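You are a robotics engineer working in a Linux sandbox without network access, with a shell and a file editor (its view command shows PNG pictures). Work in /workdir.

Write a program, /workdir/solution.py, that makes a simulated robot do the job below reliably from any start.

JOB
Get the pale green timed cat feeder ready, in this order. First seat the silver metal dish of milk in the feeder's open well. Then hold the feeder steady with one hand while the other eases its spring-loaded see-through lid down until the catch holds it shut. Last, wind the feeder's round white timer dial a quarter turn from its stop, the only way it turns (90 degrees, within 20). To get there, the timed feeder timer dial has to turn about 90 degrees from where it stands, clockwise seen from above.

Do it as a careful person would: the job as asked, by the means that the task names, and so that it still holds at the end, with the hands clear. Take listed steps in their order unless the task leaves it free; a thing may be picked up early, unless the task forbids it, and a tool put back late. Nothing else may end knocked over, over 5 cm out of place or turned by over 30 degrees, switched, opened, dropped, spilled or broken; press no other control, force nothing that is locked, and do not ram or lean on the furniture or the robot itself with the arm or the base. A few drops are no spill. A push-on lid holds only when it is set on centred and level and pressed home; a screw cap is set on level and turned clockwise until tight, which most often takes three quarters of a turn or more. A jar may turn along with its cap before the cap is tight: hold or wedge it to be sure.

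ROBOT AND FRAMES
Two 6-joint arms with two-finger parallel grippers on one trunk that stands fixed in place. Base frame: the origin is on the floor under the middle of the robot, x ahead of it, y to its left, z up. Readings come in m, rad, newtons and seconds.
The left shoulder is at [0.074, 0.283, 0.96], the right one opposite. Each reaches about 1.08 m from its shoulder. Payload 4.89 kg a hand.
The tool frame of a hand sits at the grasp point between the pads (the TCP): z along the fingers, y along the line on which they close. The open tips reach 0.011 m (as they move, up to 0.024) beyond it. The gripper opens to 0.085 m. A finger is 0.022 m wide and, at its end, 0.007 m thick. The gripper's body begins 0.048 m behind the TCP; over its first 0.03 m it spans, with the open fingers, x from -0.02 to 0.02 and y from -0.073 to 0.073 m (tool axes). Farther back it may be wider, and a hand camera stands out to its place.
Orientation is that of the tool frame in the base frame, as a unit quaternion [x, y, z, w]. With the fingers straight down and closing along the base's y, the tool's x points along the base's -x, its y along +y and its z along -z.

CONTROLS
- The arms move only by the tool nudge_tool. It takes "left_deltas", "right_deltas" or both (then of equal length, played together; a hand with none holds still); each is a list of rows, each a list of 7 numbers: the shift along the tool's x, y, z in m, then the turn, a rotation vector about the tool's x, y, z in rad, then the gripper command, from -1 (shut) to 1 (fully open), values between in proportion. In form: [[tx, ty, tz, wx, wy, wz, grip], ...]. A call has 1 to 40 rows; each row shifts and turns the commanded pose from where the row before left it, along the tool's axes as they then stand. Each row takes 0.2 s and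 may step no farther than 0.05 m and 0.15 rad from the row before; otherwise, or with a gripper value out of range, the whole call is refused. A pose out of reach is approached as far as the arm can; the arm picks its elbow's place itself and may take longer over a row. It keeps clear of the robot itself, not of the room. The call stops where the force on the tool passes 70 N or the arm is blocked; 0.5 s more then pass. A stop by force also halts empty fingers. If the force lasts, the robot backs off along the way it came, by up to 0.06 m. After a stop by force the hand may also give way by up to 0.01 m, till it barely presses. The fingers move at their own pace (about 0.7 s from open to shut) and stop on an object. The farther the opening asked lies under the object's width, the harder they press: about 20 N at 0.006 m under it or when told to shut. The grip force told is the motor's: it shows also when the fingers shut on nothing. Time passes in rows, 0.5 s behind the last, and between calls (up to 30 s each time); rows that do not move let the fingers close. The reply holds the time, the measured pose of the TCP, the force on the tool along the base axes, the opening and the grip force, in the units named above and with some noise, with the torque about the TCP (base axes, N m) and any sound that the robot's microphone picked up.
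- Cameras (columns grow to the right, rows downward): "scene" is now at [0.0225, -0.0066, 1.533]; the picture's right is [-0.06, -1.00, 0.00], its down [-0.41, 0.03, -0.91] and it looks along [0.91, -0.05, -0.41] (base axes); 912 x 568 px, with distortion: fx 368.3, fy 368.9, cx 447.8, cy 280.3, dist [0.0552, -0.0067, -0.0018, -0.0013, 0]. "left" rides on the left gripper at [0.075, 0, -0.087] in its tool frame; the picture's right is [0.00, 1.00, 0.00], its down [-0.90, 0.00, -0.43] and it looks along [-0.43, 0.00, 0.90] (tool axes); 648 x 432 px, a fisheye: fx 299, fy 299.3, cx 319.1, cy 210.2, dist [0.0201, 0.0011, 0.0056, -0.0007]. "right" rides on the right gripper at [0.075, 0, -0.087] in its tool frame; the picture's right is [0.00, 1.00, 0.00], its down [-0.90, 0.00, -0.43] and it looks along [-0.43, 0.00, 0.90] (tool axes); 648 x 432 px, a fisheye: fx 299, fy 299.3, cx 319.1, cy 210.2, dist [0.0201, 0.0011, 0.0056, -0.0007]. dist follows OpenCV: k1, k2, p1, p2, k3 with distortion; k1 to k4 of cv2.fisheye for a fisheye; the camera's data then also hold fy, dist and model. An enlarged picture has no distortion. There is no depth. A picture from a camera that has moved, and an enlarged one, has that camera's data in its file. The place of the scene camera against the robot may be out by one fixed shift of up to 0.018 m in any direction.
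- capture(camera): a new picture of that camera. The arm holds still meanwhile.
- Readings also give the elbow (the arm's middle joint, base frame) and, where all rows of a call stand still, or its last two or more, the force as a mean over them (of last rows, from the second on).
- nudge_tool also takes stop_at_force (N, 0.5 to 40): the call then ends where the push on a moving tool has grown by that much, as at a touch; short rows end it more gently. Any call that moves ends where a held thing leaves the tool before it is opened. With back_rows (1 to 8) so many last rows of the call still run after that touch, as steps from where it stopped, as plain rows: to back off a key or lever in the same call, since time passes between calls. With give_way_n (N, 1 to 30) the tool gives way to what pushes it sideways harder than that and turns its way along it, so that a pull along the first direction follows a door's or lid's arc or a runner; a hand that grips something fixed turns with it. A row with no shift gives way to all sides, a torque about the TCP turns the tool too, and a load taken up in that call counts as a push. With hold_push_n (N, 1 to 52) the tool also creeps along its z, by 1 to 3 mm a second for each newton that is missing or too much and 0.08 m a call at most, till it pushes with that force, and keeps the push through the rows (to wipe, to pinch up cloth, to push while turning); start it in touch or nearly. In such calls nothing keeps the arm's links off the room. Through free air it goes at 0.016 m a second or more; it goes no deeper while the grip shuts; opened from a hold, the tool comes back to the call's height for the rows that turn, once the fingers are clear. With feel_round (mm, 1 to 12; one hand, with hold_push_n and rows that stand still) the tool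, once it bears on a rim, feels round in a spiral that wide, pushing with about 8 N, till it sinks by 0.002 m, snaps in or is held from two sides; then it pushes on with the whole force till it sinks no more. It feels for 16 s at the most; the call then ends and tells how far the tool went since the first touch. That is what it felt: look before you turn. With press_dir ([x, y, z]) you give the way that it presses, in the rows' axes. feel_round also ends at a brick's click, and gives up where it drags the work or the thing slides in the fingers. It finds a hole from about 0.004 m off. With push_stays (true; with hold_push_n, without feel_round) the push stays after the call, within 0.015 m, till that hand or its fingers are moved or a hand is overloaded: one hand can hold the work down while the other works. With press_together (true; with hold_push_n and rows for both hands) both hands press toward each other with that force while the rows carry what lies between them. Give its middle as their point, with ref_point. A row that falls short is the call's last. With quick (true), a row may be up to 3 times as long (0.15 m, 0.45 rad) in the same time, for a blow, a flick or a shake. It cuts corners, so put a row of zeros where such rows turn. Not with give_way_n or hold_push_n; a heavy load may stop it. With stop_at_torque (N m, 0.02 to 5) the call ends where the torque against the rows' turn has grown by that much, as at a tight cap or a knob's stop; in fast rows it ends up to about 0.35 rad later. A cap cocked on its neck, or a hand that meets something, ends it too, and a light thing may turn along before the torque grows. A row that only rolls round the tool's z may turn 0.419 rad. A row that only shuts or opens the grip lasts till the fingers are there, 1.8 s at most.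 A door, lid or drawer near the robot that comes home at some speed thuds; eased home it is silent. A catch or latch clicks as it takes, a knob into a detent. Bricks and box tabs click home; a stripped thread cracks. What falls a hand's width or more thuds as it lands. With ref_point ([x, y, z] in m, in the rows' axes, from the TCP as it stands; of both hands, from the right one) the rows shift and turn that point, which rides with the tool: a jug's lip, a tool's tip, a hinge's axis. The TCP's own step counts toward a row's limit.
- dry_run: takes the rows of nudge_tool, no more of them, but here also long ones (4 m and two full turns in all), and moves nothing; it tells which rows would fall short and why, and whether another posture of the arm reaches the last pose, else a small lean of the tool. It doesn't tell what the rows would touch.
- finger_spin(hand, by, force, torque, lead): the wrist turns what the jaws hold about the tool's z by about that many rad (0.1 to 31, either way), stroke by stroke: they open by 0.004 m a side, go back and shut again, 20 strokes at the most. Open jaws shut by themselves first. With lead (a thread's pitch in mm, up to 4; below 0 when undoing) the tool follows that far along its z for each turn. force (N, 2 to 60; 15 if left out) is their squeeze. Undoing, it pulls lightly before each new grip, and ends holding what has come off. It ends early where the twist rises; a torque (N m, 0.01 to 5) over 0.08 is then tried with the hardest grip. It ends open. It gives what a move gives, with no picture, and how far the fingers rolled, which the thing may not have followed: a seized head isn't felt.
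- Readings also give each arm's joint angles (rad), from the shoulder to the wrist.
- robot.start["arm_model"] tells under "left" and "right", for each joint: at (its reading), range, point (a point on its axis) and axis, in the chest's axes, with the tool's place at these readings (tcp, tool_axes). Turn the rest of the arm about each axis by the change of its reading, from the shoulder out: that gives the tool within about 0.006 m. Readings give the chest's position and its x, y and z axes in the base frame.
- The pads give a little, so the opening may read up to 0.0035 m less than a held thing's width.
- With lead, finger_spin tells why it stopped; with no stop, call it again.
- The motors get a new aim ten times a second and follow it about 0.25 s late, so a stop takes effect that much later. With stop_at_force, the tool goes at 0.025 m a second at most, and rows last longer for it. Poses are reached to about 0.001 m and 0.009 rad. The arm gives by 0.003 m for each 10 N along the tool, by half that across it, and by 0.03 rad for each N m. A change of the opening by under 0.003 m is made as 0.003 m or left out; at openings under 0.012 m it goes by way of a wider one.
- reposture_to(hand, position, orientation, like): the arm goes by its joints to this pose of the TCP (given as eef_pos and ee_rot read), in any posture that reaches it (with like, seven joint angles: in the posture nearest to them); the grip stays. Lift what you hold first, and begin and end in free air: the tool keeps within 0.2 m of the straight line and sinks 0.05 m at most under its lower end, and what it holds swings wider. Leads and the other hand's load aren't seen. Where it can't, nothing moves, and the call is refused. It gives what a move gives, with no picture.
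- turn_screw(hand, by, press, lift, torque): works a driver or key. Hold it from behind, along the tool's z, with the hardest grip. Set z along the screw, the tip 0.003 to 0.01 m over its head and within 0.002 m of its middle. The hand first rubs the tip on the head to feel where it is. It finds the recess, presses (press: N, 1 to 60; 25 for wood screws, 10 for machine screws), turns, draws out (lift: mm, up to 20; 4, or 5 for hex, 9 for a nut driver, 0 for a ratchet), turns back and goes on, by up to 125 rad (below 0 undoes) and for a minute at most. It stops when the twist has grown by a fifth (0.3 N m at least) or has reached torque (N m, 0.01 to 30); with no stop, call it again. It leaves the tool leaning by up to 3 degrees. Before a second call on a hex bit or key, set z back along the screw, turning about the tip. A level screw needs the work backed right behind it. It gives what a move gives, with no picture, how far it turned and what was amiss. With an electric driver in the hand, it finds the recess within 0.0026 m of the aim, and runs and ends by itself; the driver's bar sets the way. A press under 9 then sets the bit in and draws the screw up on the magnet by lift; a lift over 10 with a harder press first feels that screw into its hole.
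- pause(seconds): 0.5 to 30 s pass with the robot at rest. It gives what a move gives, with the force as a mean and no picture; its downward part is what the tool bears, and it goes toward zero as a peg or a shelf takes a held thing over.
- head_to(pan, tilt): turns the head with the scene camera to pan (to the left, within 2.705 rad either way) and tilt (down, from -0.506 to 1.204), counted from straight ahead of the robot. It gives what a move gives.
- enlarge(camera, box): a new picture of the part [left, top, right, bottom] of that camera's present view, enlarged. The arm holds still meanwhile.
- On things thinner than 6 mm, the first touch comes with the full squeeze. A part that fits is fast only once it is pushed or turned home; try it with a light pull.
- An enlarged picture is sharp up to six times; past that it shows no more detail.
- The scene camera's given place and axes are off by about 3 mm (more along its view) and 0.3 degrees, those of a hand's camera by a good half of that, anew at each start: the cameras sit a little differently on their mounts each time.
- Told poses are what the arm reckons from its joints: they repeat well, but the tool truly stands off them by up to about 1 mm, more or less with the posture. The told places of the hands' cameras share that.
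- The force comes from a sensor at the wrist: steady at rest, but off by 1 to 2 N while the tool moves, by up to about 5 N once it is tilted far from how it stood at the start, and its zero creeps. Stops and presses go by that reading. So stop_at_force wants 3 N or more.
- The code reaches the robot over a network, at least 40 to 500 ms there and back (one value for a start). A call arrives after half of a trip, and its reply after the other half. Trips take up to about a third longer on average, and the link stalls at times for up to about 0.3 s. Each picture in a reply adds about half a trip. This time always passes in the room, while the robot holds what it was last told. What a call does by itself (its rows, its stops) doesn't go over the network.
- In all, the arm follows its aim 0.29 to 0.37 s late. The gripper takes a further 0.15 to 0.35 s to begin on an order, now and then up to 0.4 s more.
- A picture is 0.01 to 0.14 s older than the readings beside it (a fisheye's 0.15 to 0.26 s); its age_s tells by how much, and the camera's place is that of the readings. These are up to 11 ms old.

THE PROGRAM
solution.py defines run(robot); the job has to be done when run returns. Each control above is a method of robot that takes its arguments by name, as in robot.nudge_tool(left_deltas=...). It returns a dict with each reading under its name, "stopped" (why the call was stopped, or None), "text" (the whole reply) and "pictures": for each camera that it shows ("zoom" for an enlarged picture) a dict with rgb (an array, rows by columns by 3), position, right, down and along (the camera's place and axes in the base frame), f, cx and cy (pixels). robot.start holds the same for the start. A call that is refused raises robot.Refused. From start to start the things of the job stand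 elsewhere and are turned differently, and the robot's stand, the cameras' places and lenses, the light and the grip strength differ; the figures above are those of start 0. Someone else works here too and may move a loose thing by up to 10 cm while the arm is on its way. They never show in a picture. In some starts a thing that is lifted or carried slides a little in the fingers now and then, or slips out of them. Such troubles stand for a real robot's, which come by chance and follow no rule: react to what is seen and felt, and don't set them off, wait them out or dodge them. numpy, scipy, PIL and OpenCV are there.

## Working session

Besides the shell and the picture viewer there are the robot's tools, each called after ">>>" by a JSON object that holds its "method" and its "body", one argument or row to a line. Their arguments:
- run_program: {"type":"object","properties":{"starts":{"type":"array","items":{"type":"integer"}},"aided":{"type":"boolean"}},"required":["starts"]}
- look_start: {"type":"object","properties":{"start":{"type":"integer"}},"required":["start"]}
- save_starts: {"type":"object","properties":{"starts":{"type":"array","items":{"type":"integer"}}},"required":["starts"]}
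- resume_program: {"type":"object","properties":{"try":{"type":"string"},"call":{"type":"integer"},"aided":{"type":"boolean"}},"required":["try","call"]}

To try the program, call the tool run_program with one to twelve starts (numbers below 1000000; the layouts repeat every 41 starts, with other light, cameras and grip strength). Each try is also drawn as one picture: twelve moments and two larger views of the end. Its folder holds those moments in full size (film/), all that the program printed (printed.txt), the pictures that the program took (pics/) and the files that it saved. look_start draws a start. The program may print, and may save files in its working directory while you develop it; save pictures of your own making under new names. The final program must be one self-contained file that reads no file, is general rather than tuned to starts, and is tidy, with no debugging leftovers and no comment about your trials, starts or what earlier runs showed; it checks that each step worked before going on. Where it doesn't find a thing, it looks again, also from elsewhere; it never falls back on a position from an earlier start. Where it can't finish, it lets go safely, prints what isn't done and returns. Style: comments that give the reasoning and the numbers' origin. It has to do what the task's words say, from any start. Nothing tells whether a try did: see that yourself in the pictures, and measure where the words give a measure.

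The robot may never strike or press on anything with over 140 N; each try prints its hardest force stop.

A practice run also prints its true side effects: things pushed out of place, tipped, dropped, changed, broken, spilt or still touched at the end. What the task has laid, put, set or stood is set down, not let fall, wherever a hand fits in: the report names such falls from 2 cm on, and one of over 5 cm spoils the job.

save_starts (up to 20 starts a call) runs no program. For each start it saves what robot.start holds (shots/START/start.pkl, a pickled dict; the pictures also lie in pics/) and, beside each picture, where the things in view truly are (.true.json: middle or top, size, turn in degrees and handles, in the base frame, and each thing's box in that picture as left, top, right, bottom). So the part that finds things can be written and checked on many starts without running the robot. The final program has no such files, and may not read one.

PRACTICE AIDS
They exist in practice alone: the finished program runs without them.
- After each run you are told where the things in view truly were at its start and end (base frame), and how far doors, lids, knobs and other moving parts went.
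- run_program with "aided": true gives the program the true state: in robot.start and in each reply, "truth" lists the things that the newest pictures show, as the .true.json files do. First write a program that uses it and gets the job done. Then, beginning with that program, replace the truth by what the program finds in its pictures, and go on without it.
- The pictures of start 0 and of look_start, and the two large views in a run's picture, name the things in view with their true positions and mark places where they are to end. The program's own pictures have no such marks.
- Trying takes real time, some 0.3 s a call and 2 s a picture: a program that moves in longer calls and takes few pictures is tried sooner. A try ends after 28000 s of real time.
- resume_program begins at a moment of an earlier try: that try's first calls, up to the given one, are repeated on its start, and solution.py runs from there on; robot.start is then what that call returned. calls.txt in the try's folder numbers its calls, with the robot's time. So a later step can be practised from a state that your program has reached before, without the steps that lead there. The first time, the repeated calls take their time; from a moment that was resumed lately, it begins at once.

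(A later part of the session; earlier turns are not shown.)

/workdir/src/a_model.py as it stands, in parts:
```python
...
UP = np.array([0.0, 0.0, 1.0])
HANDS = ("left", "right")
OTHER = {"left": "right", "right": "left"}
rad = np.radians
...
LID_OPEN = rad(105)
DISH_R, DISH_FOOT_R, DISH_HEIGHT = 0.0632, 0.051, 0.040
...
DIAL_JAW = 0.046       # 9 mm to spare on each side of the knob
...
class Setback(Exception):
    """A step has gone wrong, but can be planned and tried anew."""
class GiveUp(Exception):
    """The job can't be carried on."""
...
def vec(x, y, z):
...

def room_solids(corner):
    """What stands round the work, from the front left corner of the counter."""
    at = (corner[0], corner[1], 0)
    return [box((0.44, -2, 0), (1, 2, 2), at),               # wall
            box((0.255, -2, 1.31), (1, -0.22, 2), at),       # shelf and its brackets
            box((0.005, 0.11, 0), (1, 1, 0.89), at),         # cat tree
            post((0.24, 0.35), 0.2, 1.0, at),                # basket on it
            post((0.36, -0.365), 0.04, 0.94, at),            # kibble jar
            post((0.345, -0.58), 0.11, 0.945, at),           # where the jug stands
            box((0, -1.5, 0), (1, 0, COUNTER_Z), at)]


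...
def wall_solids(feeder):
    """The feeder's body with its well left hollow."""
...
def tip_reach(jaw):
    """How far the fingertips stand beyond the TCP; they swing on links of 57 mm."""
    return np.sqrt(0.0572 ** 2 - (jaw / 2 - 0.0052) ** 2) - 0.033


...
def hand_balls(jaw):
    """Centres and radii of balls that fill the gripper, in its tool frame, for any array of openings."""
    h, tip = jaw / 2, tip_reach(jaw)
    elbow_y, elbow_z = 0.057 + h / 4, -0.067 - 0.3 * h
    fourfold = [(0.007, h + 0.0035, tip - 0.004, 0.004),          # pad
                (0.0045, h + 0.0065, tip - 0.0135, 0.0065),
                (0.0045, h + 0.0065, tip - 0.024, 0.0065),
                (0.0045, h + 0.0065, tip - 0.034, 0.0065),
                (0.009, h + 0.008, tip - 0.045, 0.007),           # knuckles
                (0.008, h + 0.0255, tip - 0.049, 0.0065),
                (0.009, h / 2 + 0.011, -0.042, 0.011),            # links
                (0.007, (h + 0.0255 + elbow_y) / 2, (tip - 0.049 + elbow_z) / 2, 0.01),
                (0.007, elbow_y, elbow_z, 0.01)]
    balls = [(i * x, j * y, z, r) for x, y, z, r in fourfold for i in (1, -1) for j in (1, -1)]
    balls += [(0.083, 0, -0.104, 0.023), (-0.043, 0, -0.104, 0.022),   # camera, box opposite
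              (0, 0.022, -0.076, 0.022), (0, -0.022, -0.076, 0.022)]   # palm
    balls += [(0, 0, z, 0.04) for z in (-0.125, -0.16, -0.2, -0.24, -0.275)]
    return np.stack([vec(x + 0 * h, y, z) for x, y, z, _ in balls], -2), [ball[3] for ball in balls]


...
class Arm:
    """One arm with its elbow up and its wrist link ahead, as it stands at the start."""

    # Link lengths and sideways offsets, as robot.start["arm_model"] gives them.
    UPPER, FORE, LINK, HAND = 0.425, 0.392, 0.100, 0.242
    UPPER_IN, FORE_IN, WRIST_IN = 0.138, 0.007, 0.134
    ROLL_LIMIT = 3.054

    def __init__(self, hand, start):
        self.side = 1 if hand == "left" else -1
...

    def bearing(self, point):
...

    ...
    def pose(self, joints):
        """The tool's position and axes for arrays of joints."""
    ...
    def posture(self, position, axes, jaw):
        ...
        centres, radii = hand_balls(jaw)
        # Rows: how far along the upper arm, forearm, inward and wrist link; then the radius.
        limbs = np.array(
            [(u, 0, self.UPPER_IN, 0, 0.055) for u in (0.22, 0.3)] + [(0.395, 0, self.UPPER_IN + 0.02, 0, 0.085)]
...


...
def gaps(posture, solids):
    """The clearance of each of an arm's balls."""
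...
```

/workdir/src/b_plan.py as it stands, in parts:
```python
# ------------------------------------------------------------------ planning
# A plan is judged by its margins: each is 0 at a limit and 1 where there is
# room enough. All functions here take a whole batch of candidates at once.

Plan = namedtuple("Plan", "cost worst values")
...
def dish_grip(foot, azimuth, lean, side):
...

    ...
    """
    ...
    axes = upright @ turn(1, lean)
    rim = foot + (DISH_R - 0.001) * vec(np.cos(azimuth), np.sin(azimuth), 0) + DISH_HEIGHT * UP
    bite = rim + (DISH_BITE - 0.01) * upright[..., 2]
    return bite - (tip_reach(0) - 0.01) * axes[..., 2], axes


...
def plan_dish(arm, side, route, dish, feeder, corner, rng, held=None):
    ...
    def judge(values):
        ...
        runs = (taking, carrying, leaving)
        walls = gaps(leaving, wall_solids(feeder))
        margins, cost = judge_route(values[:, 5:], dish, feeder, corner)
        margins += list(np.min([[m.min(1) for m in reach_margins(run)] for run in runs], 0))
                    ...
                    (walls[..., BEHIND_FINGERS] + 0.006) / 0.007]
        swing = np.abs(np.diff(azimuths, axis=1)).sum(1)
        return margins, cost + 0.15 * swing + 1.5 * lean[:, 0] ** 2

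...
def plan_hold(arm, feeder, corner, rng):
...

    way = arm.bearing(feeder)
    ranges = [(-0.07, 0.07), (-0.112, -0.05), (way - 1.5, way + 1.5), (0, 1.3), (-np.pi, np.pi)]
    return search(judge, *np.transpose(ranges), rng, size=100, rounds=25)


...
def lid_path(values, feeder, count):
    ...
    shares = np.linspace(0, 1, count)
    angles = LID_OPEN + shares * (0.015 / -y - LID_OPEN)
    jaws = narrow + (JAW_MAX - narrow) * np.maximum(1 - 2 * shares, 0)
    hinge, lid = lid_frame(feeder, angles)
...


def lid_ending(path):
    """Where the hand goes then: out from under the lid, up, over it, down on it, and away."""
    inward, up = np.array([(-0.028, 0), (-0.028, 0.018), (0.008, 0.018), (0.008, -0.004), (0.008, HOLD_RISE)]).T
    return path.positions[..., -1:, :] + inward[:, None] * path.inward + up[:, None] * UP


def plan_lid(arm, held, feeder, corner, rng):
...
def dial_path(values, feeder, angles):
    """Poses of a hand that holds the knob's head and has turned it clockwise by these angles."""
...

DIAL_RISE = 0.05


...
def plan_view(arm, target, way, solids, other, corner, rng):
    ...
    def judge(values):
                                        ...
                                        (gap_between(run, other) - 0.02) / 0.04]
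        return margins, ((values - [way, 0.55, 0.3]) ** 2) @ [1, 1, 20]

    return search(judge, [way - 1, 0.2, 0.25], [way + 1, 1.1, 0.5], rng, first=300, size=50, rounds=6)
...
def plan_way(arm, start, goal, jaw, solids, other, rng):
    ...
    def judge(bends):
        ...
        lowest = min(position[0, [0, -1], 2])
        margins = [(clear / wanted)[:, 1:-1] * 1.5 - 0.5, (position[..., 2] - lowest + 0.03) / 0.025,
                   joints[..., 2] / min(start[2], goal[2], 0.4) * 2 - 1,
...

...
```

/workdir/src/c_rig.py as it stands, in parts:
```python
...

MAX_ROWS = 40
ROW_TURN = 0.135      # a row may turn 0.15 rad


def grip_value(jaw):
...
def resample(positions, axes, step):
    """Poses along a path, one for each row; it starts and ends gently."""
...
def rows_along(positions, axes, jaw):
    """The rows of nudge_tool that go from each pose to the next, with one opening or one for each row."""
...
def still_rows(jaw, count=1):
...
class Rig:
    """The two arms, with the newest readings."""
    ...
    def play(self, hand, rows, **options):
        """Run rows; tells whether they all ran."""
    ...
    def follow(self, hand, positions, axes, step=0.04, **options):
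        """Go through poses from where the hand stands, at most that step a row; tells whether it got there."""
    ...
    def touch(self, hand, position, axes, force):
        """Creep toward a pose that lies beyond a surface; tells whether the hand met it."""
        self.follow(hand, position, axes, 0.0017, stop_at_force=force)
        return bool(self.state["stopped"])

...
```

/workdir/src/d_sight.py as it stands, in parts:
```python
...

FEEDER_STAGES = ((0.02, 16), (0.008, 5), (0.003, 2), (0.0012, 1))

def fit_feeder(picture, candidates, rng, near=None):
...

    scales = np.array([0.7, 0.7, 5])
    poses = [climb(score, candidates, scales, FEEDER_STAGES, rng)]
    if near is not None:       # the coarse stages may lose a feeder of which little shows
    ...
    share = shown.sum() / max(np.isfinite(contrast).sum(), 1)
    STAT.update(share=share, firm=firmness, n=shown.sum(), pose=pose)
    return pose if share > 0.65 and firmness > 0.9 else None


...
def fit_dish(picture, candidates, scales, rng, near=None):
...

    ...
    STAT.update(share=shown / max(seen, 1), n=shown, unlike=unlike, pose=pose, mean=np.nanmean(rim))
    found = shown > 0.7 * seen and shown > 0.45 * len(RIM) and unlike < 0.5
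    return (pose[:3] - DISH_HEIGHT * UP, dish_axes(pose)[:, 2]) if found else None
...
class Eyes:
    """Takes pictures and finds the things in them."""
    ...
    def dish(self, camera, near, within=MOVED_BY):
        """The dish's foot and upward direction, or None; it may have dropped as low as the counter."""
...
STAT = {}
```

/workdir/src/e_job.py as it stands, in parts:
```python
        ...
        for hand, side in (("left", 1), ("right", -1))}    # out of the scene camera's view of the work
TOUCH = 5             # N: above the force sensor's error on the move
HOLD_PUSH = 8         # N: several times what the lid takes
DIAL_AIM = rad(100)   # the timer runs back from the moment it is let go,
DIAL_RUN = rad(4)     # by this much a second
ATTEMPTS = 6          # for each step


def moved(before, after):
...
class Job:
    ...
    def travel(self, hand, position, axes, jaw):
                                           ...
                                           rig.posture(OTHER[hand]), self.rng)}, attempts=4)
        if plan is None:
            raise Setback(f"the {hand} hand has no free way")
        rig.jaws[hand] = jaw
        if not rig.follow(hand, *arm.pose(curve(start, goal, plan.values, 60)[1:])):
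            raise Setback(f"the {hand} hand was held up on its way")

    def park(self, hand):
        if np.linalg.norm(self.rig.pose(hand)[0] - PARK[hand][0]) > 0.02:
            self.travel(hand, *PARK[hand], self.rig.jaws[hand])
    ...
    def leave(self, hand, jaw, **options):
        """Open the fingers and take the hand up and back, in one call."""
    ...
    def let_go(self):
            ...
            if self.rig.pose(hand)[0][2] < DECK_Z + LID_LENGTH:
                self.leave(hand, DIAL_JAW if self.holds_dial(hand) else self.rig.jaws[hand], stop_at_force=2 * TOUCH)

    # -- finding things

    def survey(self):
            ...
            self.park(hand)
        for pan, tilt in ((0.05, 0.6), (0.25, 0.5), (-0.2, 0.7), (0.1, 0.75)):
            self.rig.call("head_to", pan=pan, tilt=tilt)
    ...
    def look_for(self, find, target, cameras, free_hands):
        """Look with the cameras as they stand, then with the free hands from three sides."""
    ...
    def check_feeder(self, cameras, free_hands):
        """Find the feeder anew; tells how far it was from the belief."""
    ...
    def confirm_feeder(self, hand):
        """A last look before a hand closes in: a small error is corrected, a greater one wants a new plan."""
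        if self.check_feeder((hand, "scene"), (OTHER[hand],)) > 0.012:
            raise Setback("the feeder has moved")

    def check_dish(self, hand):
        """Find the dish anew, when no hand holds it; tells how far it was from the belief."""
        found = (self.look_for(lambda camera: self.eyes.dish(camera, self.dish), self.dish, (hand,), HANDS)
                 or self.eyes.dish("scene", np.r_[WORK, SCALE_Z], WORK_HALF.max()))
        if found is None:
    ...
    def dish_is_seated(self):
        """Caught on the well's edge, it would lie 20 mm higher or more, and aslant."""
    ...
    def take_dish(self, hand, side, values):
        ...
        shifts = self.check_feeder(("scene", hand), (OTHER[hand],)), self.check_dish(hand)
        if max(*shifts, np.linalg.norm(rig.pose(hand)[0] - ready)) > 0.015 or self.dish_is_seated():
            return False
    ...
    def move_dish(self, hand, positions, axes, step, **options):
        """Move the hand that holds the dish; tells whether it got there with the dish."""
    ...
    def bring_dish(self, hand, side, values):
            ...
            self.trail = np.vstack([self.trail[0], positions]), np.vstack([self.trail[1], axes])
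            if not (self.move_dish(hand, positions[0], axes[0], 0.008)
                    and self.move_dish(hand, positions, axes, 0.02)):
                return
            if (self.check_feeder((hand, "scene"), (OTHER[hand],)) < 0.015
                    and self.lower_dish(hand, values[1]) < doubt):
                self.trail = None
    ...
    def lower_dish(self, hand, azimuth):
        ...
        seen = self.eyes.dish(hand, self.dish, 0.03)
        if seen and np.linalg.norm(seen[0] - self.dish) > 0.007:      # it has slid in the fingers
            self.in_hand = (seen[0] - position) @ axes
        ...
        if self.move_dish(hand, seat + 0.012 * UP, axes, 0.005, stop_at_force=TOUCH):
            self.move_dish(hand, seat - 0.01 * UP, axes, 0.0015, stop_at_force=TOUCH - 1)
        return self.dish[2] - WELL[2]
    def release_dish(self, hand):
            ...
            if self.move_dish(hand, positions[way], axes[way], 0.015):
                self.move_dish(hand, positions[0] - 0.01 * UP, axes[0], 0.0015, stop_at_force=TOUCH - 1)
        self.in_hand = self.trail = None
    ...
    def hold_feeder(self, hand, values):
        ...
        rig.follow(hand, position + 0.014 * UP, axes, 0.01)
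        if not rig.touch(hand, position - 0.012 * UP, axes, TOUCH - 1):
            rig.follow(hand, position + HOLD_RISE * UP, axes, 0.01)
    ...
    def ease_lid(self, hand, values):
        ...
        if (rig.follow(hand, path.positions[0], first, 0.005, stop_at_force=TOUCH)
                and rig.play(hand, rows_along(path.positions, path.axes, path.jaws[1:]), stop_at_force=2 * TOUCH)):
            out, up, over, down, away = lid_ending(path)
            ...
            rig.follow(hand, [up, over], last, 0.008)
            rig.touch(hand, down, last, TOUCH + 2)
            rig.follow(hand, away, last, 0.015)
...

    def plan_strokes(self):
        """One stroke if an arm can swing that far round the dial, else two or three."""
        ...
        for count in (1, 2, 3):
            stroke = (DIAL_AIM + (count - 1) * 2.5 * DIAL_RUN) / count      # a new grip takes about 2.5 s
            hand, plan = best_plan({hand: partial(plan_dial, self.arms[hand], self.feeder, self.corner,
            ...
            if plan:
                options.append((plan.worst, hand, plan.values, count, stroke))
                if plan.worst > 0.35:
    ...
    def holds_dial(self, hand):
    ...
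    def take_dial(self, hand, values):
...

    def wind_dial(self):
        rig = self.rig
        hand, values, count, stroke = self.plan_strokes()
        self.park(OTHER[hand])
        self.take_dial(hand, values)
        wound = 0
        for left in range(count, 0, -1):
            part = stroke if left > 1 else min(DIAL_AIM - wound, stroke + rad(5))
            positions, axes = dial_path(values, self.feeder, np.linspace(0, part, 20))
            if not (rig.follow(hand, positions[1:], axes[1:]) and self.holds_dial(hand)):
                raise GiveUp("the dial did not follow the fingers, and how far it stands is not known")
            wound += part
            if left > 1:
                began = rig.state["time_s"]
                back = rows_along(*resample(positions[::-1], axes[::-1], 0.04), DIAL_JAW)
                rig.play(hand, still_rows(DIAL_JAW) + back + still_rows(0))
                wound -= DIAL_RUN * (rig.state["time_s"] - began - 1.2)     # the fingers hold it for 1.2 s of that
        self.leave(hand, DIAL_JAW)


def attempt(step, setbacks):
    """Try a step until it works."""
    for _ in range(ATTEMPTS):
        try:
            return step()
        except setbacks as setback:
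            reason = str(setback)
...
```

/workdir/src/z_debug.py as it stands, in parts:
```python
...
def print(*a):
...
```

```bash
cd /workdir; rm -rf src_bak3; cp -r src src_bak3; python3 - <<'EOF'
def edit(name, pairs):
    p=f'src/{name}.py'; s=open(p).read()
    for a,b in pairs:
        assert s.count(a)==1,(name,a,s.count(a))
        s=s.replace(a,b)
    open(p,'w').write(s)

edit('a_model',[
('''def room_solids(corner):
    """What stands round the work, from the front left corner of the counter."""
''','''def room_solids(corner):
    """What stands round the work, from the counter's front left corner: its bulk in the pictures, rounded up."""
'''),
('''    """How far the fingertips stand beyond the TCP; they swing on links of 57 mm."""
''','''    """How far the fingertips stand beyond the TCP: an arc through the given 11 mm open and 24 mm shut."""
'''),
('''    """Centres and radii of balls that fill the gripper, in its tool frame, for any array of openings."""
''','''    """Centres and radii of balls that fill the gripper, in its tool frame, for any array of openings.

    Pads, palm and camera have the robot's given sizes; knuckles, links and wrist are sized from pictures.
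    """
'''),
('''    ROLL_LIMIT = 3.054
''','''    ROLL_LIMIT = 3.054     # the last joint's range, from the same
'''),
('''        # Rows: how far along the upper arm, forearm, inward and wrist link; then the radius.
''','''        # Rows: how far along the upper arm, forearm, inward and wrist link; then the casing's radius.
'''),
])

edit('b_plan',[
('''# A plan is judged by its margins: each is 0 at a limit and 1 where there is
# room enough. All functions here take a whole batch of candidates at once.
''','''# A plan is judged by its margins, written (gap - least gap) / room to spare: each is
# 0 at its limit and 1 where there is room enough. Least gaps of 2 to 6 mm cover the
# errors of a hand's camera and of the arm; the room's 12 mm and more, its rough model.
# All functions here take a whole batch of candidates at once.
'''),
('''    rim = foot + (DISH_R - 0.001) * vec(np.cos(azimuth), np.sin(azimuth), 0) + DISH_HEIGHT * UP
''','''    rim = foot + (DISH_R - 0.001) * vec(np.cos(azimuth), np.sin(azimuth), 0) + DISH_HEIGHT * UP
    # The hand leans about a point 10 mm up the pads, which keeps their corners on the wall.
'''),
('''        walls = gaps(leaving, wall_solids(feeder))
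''','''        # The balls overstate the knuckles' square edges, so they may dip into the well's walls.
        walls = gaps(leaving, wall_solids(feeder))
'''),
('''        swing = np.abs(np.diff(azimuths, axis=1)).sum(1)
''','''        # Little swing keeps the milk calm, and little lean keeps the pads full on the wall.
        swing = np.abs(np.diff(azimuths, axis=1)).sum(1)
'''),
('''    way = arm.bearing(feeder)
    ranges = [(-0.07, 0.07),''','''    # The free deck lies between the feeder's front and the shut lid, round the knob and the key.
    way = arm.bearing(feeder)
    ranges = [(-0.07, 0.07),'''),
('''    angles = LID_OPEN + shares * (0.015 / -y - LID_OPEN)
    jaws = narrow''','''    angles = LID_OPEN + shares * (0.015 / -y - LID_OPEN)      # the rim ends 15 mm up, a finger under it
    # Wide open they find the lid; they have narrowed by the half way, where it tips over.
    jaws = narrow'''),
('''    """Where the hand goes then: out from under the lid, up, over it, down on it, and away."""
''','''    """Where the hand goes then: out from under the lid, up, over it, down on it, and away.

    Drawn out slowly by well over the overlap, the finger's round tip lets the rim down onto the catch.
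    """
'''),
('''DIAL_RISE = 0.05
''','''DIAL_RISE = 0.05      # a hand comes down on the knob from where its camera sees the feeder
'''),
('''        return margins, ((values - [way, 0.55, 0.3]) ** 2) @ [1, 1, 20]
''','''        # From 0.3 m the whole feeder is in view, and a pixel is a millimetre.
        return margins, ((values - [way, 0.55, 0.3]) ** 2) @ [1, 1, 20]
'''),
('''        margins = [(clear / wanted)[:, 1:-1] * 1.5 - 0.5,''','''        # Besides, it neither sags, nor stretches the elbow out, nor nears the wrist's limits.
        margins = [(clear / wanted)[:, 1:-1] * 1.5 - 0.5,'''),
])

edit('c_rig',[
('''MAX_ROWS = 40
''','''MAX_ROWS = 40         # in one call
'''),
('''        """Creep toward a pose that lies beyond a surface; tells whether the hand met it."""
        self.follow(hand, position, axes, 0.0017, stop_at_force=force)
''','''        """Creep toward a pose that lies beyond a surface; tells whether the hand met it."""
        self.follow(hand, position, axes, CREEP, stop_at_force=force)
'''),
('''ROW_TURN = 0.135      # a row may turn 0.15 rad
''','''ROW_TURN = 0.135      # a row may turn 0.15 rad
CREEP = 0.0016        # a row's step toward a touch: a stop takes 0.35 s, which is then under 3 mm
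'''),
])

edit('d_sight',[
('''FEEDER_STAGES = ((0.02, 16),''','''# From the spacing of the candidates down to about a pixel of a hand's camera.
FEEDER_STAGES = ((0.02, 16),'''),
('''    scales = np.array([0.7, 0.7, 5])
''','''    scales = np.array([0.7, 0.7, 5])      # steps in x, y and turn that shift the outline about alike
'''),
('''    STAT.update(share=share, firm''','''    # Two thirds of the outline in view must show, and the loosest direction be fixed as by a whole point.
    STAT.update(share=share, firm'''),
('''    found = shown > 0.7 * seen''','''    # No other round thing has this size, and nearly half a circle fixes its middle.
    found = shown > 0.7 * seen'''),
])

edit('e_job',[
('''TOUCH = 5             # N: above the force sensor's error on the move
HOLD_PUSH = 8         # N: several times what the lid takes
''','''TOUCH = 5             # N: above the force sensor's error on the move
LIGHT_TOUCH = 4       # N: enough at a creep
LID_PRESS = 7         # N: to be sure that the lid is home
BLOCKED = 10          # N: far more than the lid's spring
HOLD_PUSH = 8         # N: several times what the lid takes
MOVED = 0.015         # a thing that stands farther than this from its plan's place gets a new plan
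'''),
('stop_at_force=2 * TOUCH)\n\n    # -- finding','stop_at_force=BLOCKED)\n\n    # -- finding'),
('path.jaws[1:]), stop_at_force=2 * TOUCH)','path.jaws[1:]), stop_at_force=BLOCKED)'),
('rig.touch(hand, down, last, TOUCH + 2)','rig.touch(hand, down, last, LID_PRESS)'),
('position - 0.012 * UP, axes, TOUCH - 1)','position - 0.012 * UP, axes, LIGHT_TOUCH)'),
('seat - 0.01 * UP, axes, 0.0015, stop_at_force=TOUCH - 1)','seat - 0.01 * UP, axes, CREEP, stop_at_force=LIGHT_TOUCH)'),
('axes[0], 0.0015, stop_at_force=TOUCH - 1)','axes[0], CREEP, stop_at_force=LIGHT_TOUCH)'),
('(OTHER[hand],)) > 0.012:','(OTHER[hand],)) > MOVED:'),
('- ready)) > 0.015 or','- ready)) > MOVED or'),
('(OTHER[hand],)) < 0.015\n','(OTHER[hand],)) < MOVED\n'),
('''    def check_dish(self, hand):
        """Find the dish anew, when no hand holds it; tells how far it was from the belief."""
        found = (self.look_for(lambda camera: self.eyes.dish(camera, self.dish), self.dish, (hand,), HANDS)
''','''    def check_dish(self, *cameras):
        """Find the dish anew, when no hand holds it; tells how far it was from the belief."""
        found = (self.look_for(lambda camera: self.eyes.dish(camera, self.dish), self.dish, cameras, HANDS)
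'''),
('''        if plan is None:
            raise Setback("neither arm can bring the dish to the well")
        hand, side, _ = choice
''','''        if plan is None:
            self.check_feeder((), HANDS)
            self.check_dish()
            if self.dish_is_seated():
                return
            raise Setback("neither arm can bring the dish to the well")
        hand, side, _ = choice
'''),
('''            if not (self.move_dish(hand, positions[0], axes[0], 0.008)
''','''            # At 0.1 m/s the milk stays well under the rim.
            if not (self.move_dish(hand, positions[0], axes[0], 0.008)
'''),
('''> 0.007:      # it has slid in the fingers''','''> 0.007:      # beyond the camera's error: it has slid'''),
('''        for pan, tilt in ((0.05, 0.6),''','''        # The first look is down at the counter ahead, the others to either side and nearer.
        for pan, tilt in ((0.05, 0.6),'''),
])
EOF
cat > build.sh <<'EOF'
#!/bin/bash
# build.sh debug|inject|final
cd /workdir
P="src/a_model.py src/b_plan.py src/c_rig.py src/d_sight.py src/e_job.py"
case $1 in
debug) cat $P src/z_debug.py src/z_sight.py > solution.py;;
inject) cat $P src/z_debug.py src/z_sight.py src/z_inject.py > solution.py;;
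final) cat $P | python3 -c "
import sys,re
s=''.join(l for l in sys.stdin if 'STAT' not in l)
sys.stdout.write(re.sub(r'\n{4,}','\n\n\n',s))" > solution.py;;
esac
python3 -c "import ast;ast.parse(open('solution.py').read())" && wc -l solution.py
EOF
./build.sh final; python3 - <<'EOF'
import ast,re,collections
s=open('/workdir/solution.py').read()
t=ast.parse(s)
names=collections.Counter(re.findall(r'[A-Za-z_]\w*',re.sub(r'#.*','',s)))
defs=set()
for n in ast.walk(t):
    if isinstance(n,(ast.FunctionDef,ast.ClassDef)): defs.add(n.name)
    if isinstance(n,ast.Name) and isinstance(n.ctx,ast.Store): defs.add(n.id)
    if isinstance(n,ast.arg): defs.add(n.arg)
print('once:',[d for d in defs if names[d]<2])
for f in ast.walk(t):
    if isinstance(f,ast.FunctionDef):
        st={n.id for n in ast.walk(f) if isinstance(n,ast.Name) and isinstance(n.ctx,ast.Store)}|{a.arg for a in f.args.args}
        ld={n.id for n in ast.walk(f) if isinstance(n,ast.Name) and isinstance(n.ctx,ast.Load)}
        u=st-ld-{'_','self'}
        if u: print(f.name,u)
print('long:',[(i+1,len(l)) for i,l in enumerate(s.split('\n')) if len(l)>120])
EOF
```

```text
1435 solution.py
once: []
long: []
```

```bash
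cd /workdir; cat > src/z_inject.py <<'EOF'

# ---- fault injection: first survey fails, the dish is unseen for its first four looks, the dial jams half way
_sv=Eyes.survey; _a=[0]
def _s2(self):
    r=_sv(self); _a[0]+=1
    return None if _a[0]<3 else r
Eyes.survey=_s2
_dd=Eyes.dish; _c=[0]
def _d2(self,*a):
    r=_dd(self,*a); _c[0]+=1
    return None if _c[0]<5 else r
Eyes.dish=_d2
_fo=Rig.follow
def _f2(self,hand,positions,axes,*a,**k):
    if _inspect.stack(0)[1].function=='wind_dial':
        _fo(self,hand,positions[:12],axes[:12],*a,**k); return False
    return _fo(self,hand,positions,axes,*a,**k)
Rig.follow=_f2
EOF
./build.sh inject
```

```text
1520 solution.py
```

>>> {"method": "run_program", "body": {
  "starts": [54,55],
  "aided": true
}}

```text
start 54: the program ran to its end; ended at 195 s after 72 calls; force stops 0; side effects: none; picture: runs/024_start54/film.png
truly, at the start (base frame, m): feeder dish middle [0.845, -0.273, 0.838], turned -90.0 degrees; timed feeder well top [0.946, -0.002, 0.811], turned 177.0 degrees; timed feeder middle [0.948, 0.038, 0.83], turned 177.0 degrees; timed feeder lid middle [0.94, -0.104, 0.942], turned to 105.0 degrees (shut 0.0, open 105.0); timed feeder timer dial middle [0.987, 0.119, 0.872], turned to 0.0 degrees (shut 0.0, open 240.0); food scale tare button middle [0.741, -0.328, 0.819], slid to -0.0 (shut 0.0, open 0.002)
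truly, at the end (base frame, m): feeder dish middle [0.948, -0.004, 0.831], turned -93.0 degrees; timed feeder well top [0.946, -0.004, 0.811], turned 177.0 degrees; timed feeder middle [0.948, 0.036, 0.83], turned 177.0 degrees; timed feeder lid middle [0.945, -0.005, 0.865], turned to -0.0 degrees (shut 0.0, open 105.0); timed feeder timer dial middle [0.988, 0.117, 0.872], turned to 14.6 degrees (shut 0.0, open 240.0); timed feeder catch key middle [0.903, 0.119, 0.863], slid to -0.0 (shut 0.0, open 0.002); kibble jar middle [1.037, -0.15, 0.87], turned -90.0 degrees; cat basket middle [0.915, 0.565, 0.947], turned -90.0 degrees; food scale tare button middle [0.741, -0.328, 0.819], slid to -0.0 (shut 0.0, open 0.002)
truly, parts that move: timed feeder lid turns from 0 (shut) to 105 (open) degrees: 105 at the start, -0 to 105 on the way, -0 at the end; timed feeder timer dial turns from 0 (shut) to 240 (open) degrees: 0 at the start, 0 to 34.5 on the way, 14.6 at the end; food scale tare button slides from 0 (shut) to 2 (open) mm: -0 at the start, -0 to -0 on the way, -0 at the end; timed feeder catch key slides from 0 (shut) to 2 (open) mm: -0 at the start, -0 to -0 on the way, -0 at the end; spinning cat toy arm turns from 0 (shut) to 360 (open) degrees: 0 at the start, 0 to 0 on the way, 0 at the end; spinning cat toy power switch turns from 0 (shut) to 24 (open) degrees: -0 at the start, -0 to -0 on the way, -0 at the end
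Setback: the dish is not in the well
Not done: winding the dial (the dial did not follow the fingers, and how far it stands is not known)

start 55: the program ran to its end; ended at 195 s after 85 calls; force stops 0; side effects: none; picture: runs/024_start55/film.png
truly, at the start (base frame, m): feeder dish middle [0.795, -0.092, 0.838], turned -90.0 degrees; timed feeder well top [0.846, 0.165, 0.811], turned -101.0 degrees; timed feeder middle [0.807, 0.173, 0.83], turned -101.0 degrees; timed feeder lid middle [0.946, 0.144, 0.942], turned to 105.0 degrees (shut 0.0, open 105.0); timed feeder timer dial middle [0.733, 0.224, 0.872], turned to 0.0 degrees (shut 0.0, open 240.0); food scale tare button middle [0.691, -0.147, 0.819], slid to -0.0 (shut 0.0, open 0.002); food scale middle [0.777, -0.092, 0.809], turned -90.0 degrees; food bowl middle [0.737, -0.302, 0.821], turned -90.0 degrees; timed feeder catch key middle [0.719, 0.14, 0.863], slid to -0.0 (shut 0.0, open 0.002)
truly, at the end (base frame, m): feeder dish middle [0.851, 0.171, 0.831], turned -83.0 degrees; timed feeder well top [0.846, 0.165, 0.811], turned -101.0 degrees; timed feeder middle [0.807, 0.173, 0.83], turned -101.0 degrees; timed feeder lid middle [0.847, 0.164, 0.865], turned to -0.0 degrees (shut 0.0, open 105.0); timed feeder timer dial middle [0.732, 0.223, 0.872], turned to 43.3 degrees (shut 0.0, open 240.0); timed feeder catch key middle [0.718, 0.139, 0.863], slid to -0.0 (shut 0.0, open 0.002); food scale middle [0.777, -0.092, 0.809], turned -90.0 degrees; food scale tare button middle [0.691, -0.147, 0.819], slid to -0.0 (shut 0.0, open 0.002); cat basket middle [0.865, 0.615, 0.947], turned -90.0 degrees
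truly, parts that move: timed feeder lid turns from 0 (shut) to 105 (open) degrees: 105 at the start, -0 to 105 on the way, -0 at the end; timed feeder timer dial turns from 0 (shut) to 240 (open) degrees: 0 at the start, 0 to 62.7 on the way, 43.3 at the end; food scale tare button slides from 0 (shut) to 2 (open) mm: -0 at the start, -0 to -0 on the way, -0 at the end; timed feeder catch key slides from 0 (shut) to 2 (open) mm: -0 at the start, -0 to -0 on the way, -0 at the end
Setback: the dish is not in the well
Setback: the dish is not in the well
Not done: winding the dial (the dial did not follow the fingers, and how far it stands is not known)
```

```bash
cd /workdir; python3 - <<'EOF'
p='src/e_job.py'; s=open(p).read()
a=s.index('    def wind_dial(self):'); b=s.index('def attempt(')
s=s[:a]+'''    def wind_dial(self):
        """The dial's pointer is white on white, so its turn is reckoned from that of the hand that grips it."""
        rig = self.rig
        hand, values, stroke = self.plan_stroke()
        self.park(OTHER[hand])
        self.take_dial(hand, values)
        wound = 0
        for _ in range(ATTEMPTS):
            positions, axes = dial_path(values, self.feeder, np.linspace(0, min(DIAL_AIM - wound, stroke), 20))
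            rig.follow(hand, positions[1:], axes[1:])
            if not self.holds_dial(hand):
                break
            turned = Rotation.from_matrix(axes[0] @ rig.pose(hand)[1].T).as_rotvec()[2]
            wound += turned
            if wound > DIAL_LEAST:
                self.leave(hand, DIAL_JAW)
                return
            # A new grip goes in one call, since the dial runs back meanwhile.
            began = rig.state["time_s"]
            back = resample(*dial_path(values, self.feeder, np.linspace(turned, 0, 20)), 0.04)
            rig.play(hand, still_rows(DIAL_JAW) + rows_along(*back, DIAL_JAW) + still_rows(0))
            wound -= DIAL_RUN * (rig.state["time_s"] - began - 1.2)     # the fingers hold it for 1.2 s of that
        raise GiveUp("the dial did not follow the fingers")


'''+s[b:]
s=s.replace('def plan_strokes(self):','def plan_stroke(self):')
s=s.replace('''(count - 1) * 2.5 * DIAL_RUN) / count      # a new grip takes about 2.5 s''','''(count - 1) * 3.5 * DIAL_RUN) / count      # a new grip frees it for about 3.5 s''')
s=s.replace('plan.values, count, stroke))','plan.values, stroke))')
s=s.replace('''DIAL_AIM = rad(100)   # the timer runs back from the moment it is let go,
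DIAL_RUN = rad(4)     # by this much a second
''','''DIAL_RUN = rad(4)     # the timer runs back by this much a second, once it is let go
DIAL_AIM = rad(100)   # so it stands at a quarter turn when the hand is clear, 2.5 s later
DIAL_LEAST = rad(92)  # short of this, another stroke is worth its while
''')
open(p,'w').write(s)
EOF
cat offl.py | head -60
```

```text
import sys,time,pickle
exec(open('/workdir/src/a_model.py').read()+open('/workdir/src/b_plan.py').read())
import dev
def layout(s):
    T=dev.truth(s); st=dev.start(s); f=T['timed feeder']; d=T['feeder dish']['centre']
    c=np.array(pickle.load(open('/workdir/corners2.pkl','rb'))[s])
    return {h:Arm(h,st) for h in HANDS},np.array([*f['centre'][:2],rad(f['yaw'])]),np.array([d[0],d[1],SCALE_Z]),c,st
np.set_printoptions(precision=2,suppress=True,linewidth=200)
if __name__=='__main__':
  what=sys.argv[1]
  for s in (map(int,sys.argv[2:]) if len(sys.argv)>2 else range(40)):
    arms,F,D,C,st=layout(s); rng=np.random.default_rng(0); t=time.time()
    if what=='ik':
        for h in HANDS:
            p=np.array(st[h+'_eef_pos']);R=Rotation.from_quat(st[h+'_ee_rot']).as_matrix()
            q,sp=arms[h].solve(p,R); print(q,st[h+'_joint angles'])
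            R=pointing(0.3,0.5,1.0); q,sp=arms[h].solve(p,R); p2,R2=arms[h].pose(q); print(np.abs(p2-p).max(),np.abs(R2-R).max())
    if what=='dial':
        r={(h,n):plan_dial(arms[h],F,C,rad(n),rng) for n in (100,55,40) for h in HANDS}
    if what=='dish':
        ro=plan_routes(D,F,C,rng); r={(h,k,i):plan_dish(arms[h],k,ro[i],D,F,C,rng) for i in range(len(ro)) for h in HANDS for k in (1,-1)}
    if what=='lid':
        r={(h,k):plan_shutting(arms[h],arms[OTHER[h]],F,C,rng) for h in HANDS for k in range(2)}
    if what!='ik':
        b=min(r,key=lambda k:r[k].cost)
        print(s,round(np.degrees(F[2])),' '.join(f'{v.cost:.1f}/{v.worst:.2f}' for v in r.values()),'|',b,np.hstack(r[b].values),f'{time.time()-t:.1f}s',flush=True)
```

```bash
cd /workdir; export OMP_NUM_THREADS=1; sed -i 's/for n in (100,55,40)/for n in (100,57,42.7)/' offl.py; python3 offl.py dial | awk '{w=0; for(i=3;i<=8;i++){split($i,a,"/"); v[i]=a[2]}; one=(v[3]>v[4]?v[3]:v[4]); two=(v[5]>v[6]?v[5]:v[6]); three=(v[7]>v[8]?v[7]:v[8]); if(one<0.6) print $1,$2,one,two,three}'; ./build.sh debug
```

```text
2 -178 -0.98 0.35 0.48
6 48 -1.33 0.93 0.95
9 145 -0.55 0.80 0.98
10 151 -0.50 0.81 0.97
13 177 0.37 0.96 0.99
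15 84 -0.29 0.97 0.97
21 129 -2.55 -0.55 0.30
1508 solution.py
```

>>> {"method": "run_program", "body": {
  "starts": [103,84,97,91],
  "aided": true
}}

```text
start 103: the program ran to its end; ended at 142 s after 53 calls; force stops 0; side effects: none; picture: runs/025_start103/film.png
truly, at the start (base frame, m): feeder dish middle [0.895, -0.234, 0.838], turned -90.0 degrees; timed feeder well top [0.933, 0.082, 0.811], turned 129.0 degrees; timed feeder middle [0.964, 0.107, 0.83], turned 129.0 degrees; timed feeder lid middle [0.854, 0.018, 0.942], turned to 105.0 degrees (shut 0.0, open 105.0); timed feeder timer dial middle [1.05, 0.132, 0.872], turned to 0.0 degrees (shut 0.0, open 240.0); food scale tare button middle [0.791, -0.289, 0.819], slid to -0.0 (shut 0.0, open 0.002)
truly, at the end (base frame, m): feeder dish middle [0.926, 0.081, 0.831], turned -137.0 degrees; timed feeder well top [0.933, 0.083, 0.811], turned 130.0 degrees; timed feeder middle [0.964, 0.108, 0.83], turned 130.0 degrees; timed feeder lid middle [0.932, 0.082, 0.865], turned to -0.0 degrees (shut 0.0, open 105.0); timed feeder timer dial middle [1.05, 0.134, 0.872], turned to 94.5 degrees (shut 0.0, open 240.0); timed feeder catch key middle [0.994, 0.198, 0.863], slid to -0.0 (shut 0.0, open 0.002); kibble jar middle [1.087, -0.15, 0.87], turned -90.0 degrees; cat basket middle [0.965, 0.565, 0.947], turned -90.0 degrees; food scale middle [0.877, -0.234, 0.809], turned -90.0 degrees
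truly, parts that move: timed feeder lid turns from 0 (shut) to 105 (open) degrees: 105 at the start, -0 to 105 on the way, -0 at the end; timed feeder timer dial turns from 0 (shut) to 240 (open) degrees: 0 at the start, 0 to 105.3 on the way, 94.5 at the end; food scale tare button slides from 0 (shut) to 2 (open) mm: -0 at the start, -0 to -0 on the way, -0 at the end; timed feeder catch key slides from 0 (shut) to 2 (open) mm: -0 at the start, -0 to -0 on the way, -0 at the end

start 84: the program ran to its end; ended at 136 s after 50 calls; force stops 0; side effects: none; picture: runs/025_start84/film.png
truly, at the start (base frame, m): feeder dish middle [0.845, -0.028, 0.838], turned -90.0 degrees; timed feeder well top [1.019, 0.18, 0.811], turned -178.0 degrees; timed feeder middle [1.018, 0.22, 0.83], turned -178.0 degrees; timed feeder lid middle [1.022, 0.078, 0.942], turned to 105.0 degrees (shut 0.0, open 105.0); timed feeder timer dial middle [1.05, 0.304, 0.872], turned to 0.0 degrees (shut 0.0, open 240.0); food scale tare button middle [0.741, -0.083, 0.819], slid to -0.0 (shut 0.0, open 0.002)
truly, at the end (base frame, m): feeder dish middle [1.02, 0.18, 0.831], turned -91.0 degrees; timed feeder well top [1.02, 0.181, 0.811], turned -178.0 degrees; timed feeder middle [1.018, 0.221, 0.83], turned -178.0 degrees; timed feeder lid middle [1.019, 0.179, 0.865], turned to -0.0 degrees (shut 0.0, open 105.0); timed feeder timer dial middle [1.05, 0.305, 0.872], turned to 94.1 degrees (shut 0.0, open 240.0); timed feeder catch key middle [0.965, 0.299, 0.863], slid to -0.0 (shut 0.0, open 0.002); cat basket middle [0.915, 0.665, 0.947], turned -90.0 degrees; kibble jar middle [1.037, -0.05, 0.87], turned -90.0 degrees; food scale middle [0.827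, -0.028, 0.809], turned -90.0 degrees
truly, parts that move: timed feeder lid turns from 0 (shut) to 105 (open) degrees: 105 at the start, -0 to 105 on the way, -0 at the end; timed feeder timer dial turns from 0 (shut) to 240 (open) degrees: 0 at the start, 0 to 101.5 on the way, 94.1 at the end; food scale tare button slides from 0 (shut) to 2 (open) mm: -0 at the start, -0 to -0 on the way, -0 at the end; timed feeder catch key slides from 0 (shut) to 2 (open) mm: -0 at the start, -0 to -0 on the way, -0 at the end

start 97: the program ran to its end; ended at 170 s after 53 calls; force stops 0; side effects: none; picture: runs/025_start97/film.png
truly, at the start (base frame, m): feeder dish middle [0.845, -0.091, 0.838], turned -90.0 degrees; timed feeder well top [0.893, 0.189, 0.811], turned 84.0 degrees; timed feeder middle [0.933, 0.185, 0.83], turned 84.0 degrees; timed feeder lid middle [0.792, 0.201, 0.942], turned to 105.0 degrees (shut 0.0, open 105.0); timed feeder timer dial middle [1.012, 0.141, 0.872], turned to 0.0 degrees (shut 0.0, open 240.0)
truly, at the end (base frame, m): feeder dish middle [0.896, 0.197, 0.831], turned -43.0 degrees; timed feeder well top [0.893, 0.189, 0.811], turned 83.0 degrees; timed feeder middle [0.933, 0.185, 0.83], turned 83.0 degrees; timed feeder lid middle [0.892, 0.19, 0.865], turned to -0.0 degrees (shut 0.0, open 105.0); timed feeder timer dial middle [1.011, 0.14, 0.872], turned to 92.3 degrees (shut 0.0, open 240.0); timed feeder catch key middle [1.018, 0.225, 0.863], slid to -0.0 (shut 0.0, open 0.002); kibble jar middle [1.037, -0.1, 0.87], turned -90.0 degrees; food scale middle [0.827, -0.091, 0.809], turned -90.0 degrees; food scale tare button middle [0.741, -0.146, 0.819], slid to -0.0 (shut 0.0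, open 0.002); water jug middle [1.027, -0.271, 0.872], turned -90.0 degrees
truly, parts that move: timed feeder lid turns from 0 (shut) to 105 (open) degrees: 105 at the start, -0 to 105 on the way, -0 at the end; timed feeder timer dial turns from 0 (shut) to 240 (open) degrees: 0 at the start, 0 to 99.7 on the way, 92.3 at the end; timed feeder catch key slides from 0 (shut) to 2 (open) mm: -0 at the start, -0 to -0 on the way, -0 at the end; food scale tare button slides from 0 (shut) to 2 (open) mm: -0 at the start, -0 to -0 on the way, -0 at the end

start 91: the program ran to its end; ended at 128 s after 50 calls; force stops 0; side effects: none; picture: runs/025_start91/film.png
truly, at the start (base frame, m): feeder dish middle [0.895, -0.104, 0.838], turned -90.0 degrees; timed feeder well top [0.929, 0.115, 0.811], turned 145.0 degrees; timed feeder middle [0.952, 0.148, 0.83], turned 145.0 degrees; timed feeder lid middle [0.871, 0.032, 0.942], turned to 105.0 degrees (shut 0.0, open 105.0); timed feeder timer dial middle [1.028, 0.196, 0.872], turned to 0.0 degrees (shut 0.0, open 240.0)
truly, at the end (base frame, m): feeder dish middle [0.928, 0.115, 0.831], turned -133.0 degrees; timed feeder well top [0.929, 0.115, 0.811], turned 145.0 degrees; timed feeder middle [0.951, 0.148, 0.83], turned 145.0 degrees; timed feeder lid middle [0.927, 0.115, 0.865], turned to -0.0 degrees (shut 0.0, open 105.0); timed feeder timer dial middle [1.027, 0.197, 0.872], turned to 92.7 degrees (shut 0.0, open 240.0); timed feeder catch key middle [0.955, 0.243, 0.863], slid to -0.0 (shut 0.0, open 0.002); kibble jar middle [1.087, -0.1, 0.87], turned -90.0 degrees; food scale middle [0.877, -0.104, 0.809], turned -90.0 degrees; cat basket middle [0.965, 0.615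, 0.947], turned -90.0 degrees; food scale tare button middle [0.791, -0.159, 0.819], slid to -0.0 (shut 0.0, open 0.002)
truly, parts that move: timed feeder lid turns from 0 (shut) to 105 (open) degrees: 105 at the start, -0 to 105 on the way, -0 at the end; timed feeder timer dial turns from 0 (shut) to 240 (open) degrees: 0 at the start, 0 to 100 on the way, 92.7 at the end; timed feeder catch key slides from 0 (shut) to 2 (open) mm: -0 at the start, -0 to -0 on the way, -0 at the end; food scale tare button slides from 0 (shut) to 2 (open) mm: -0 at the start, -0 to -0 on the way, -0 at the end
```

```bash
cd /workdir; cp solution.py sol_debug_v4.py; ./build.sh final; grep -nE "STAT|pickle|open\(|truth|_inspect" solution.py; cp solution.py sol_final_v1.py
```

```text
1441 solution.py
```

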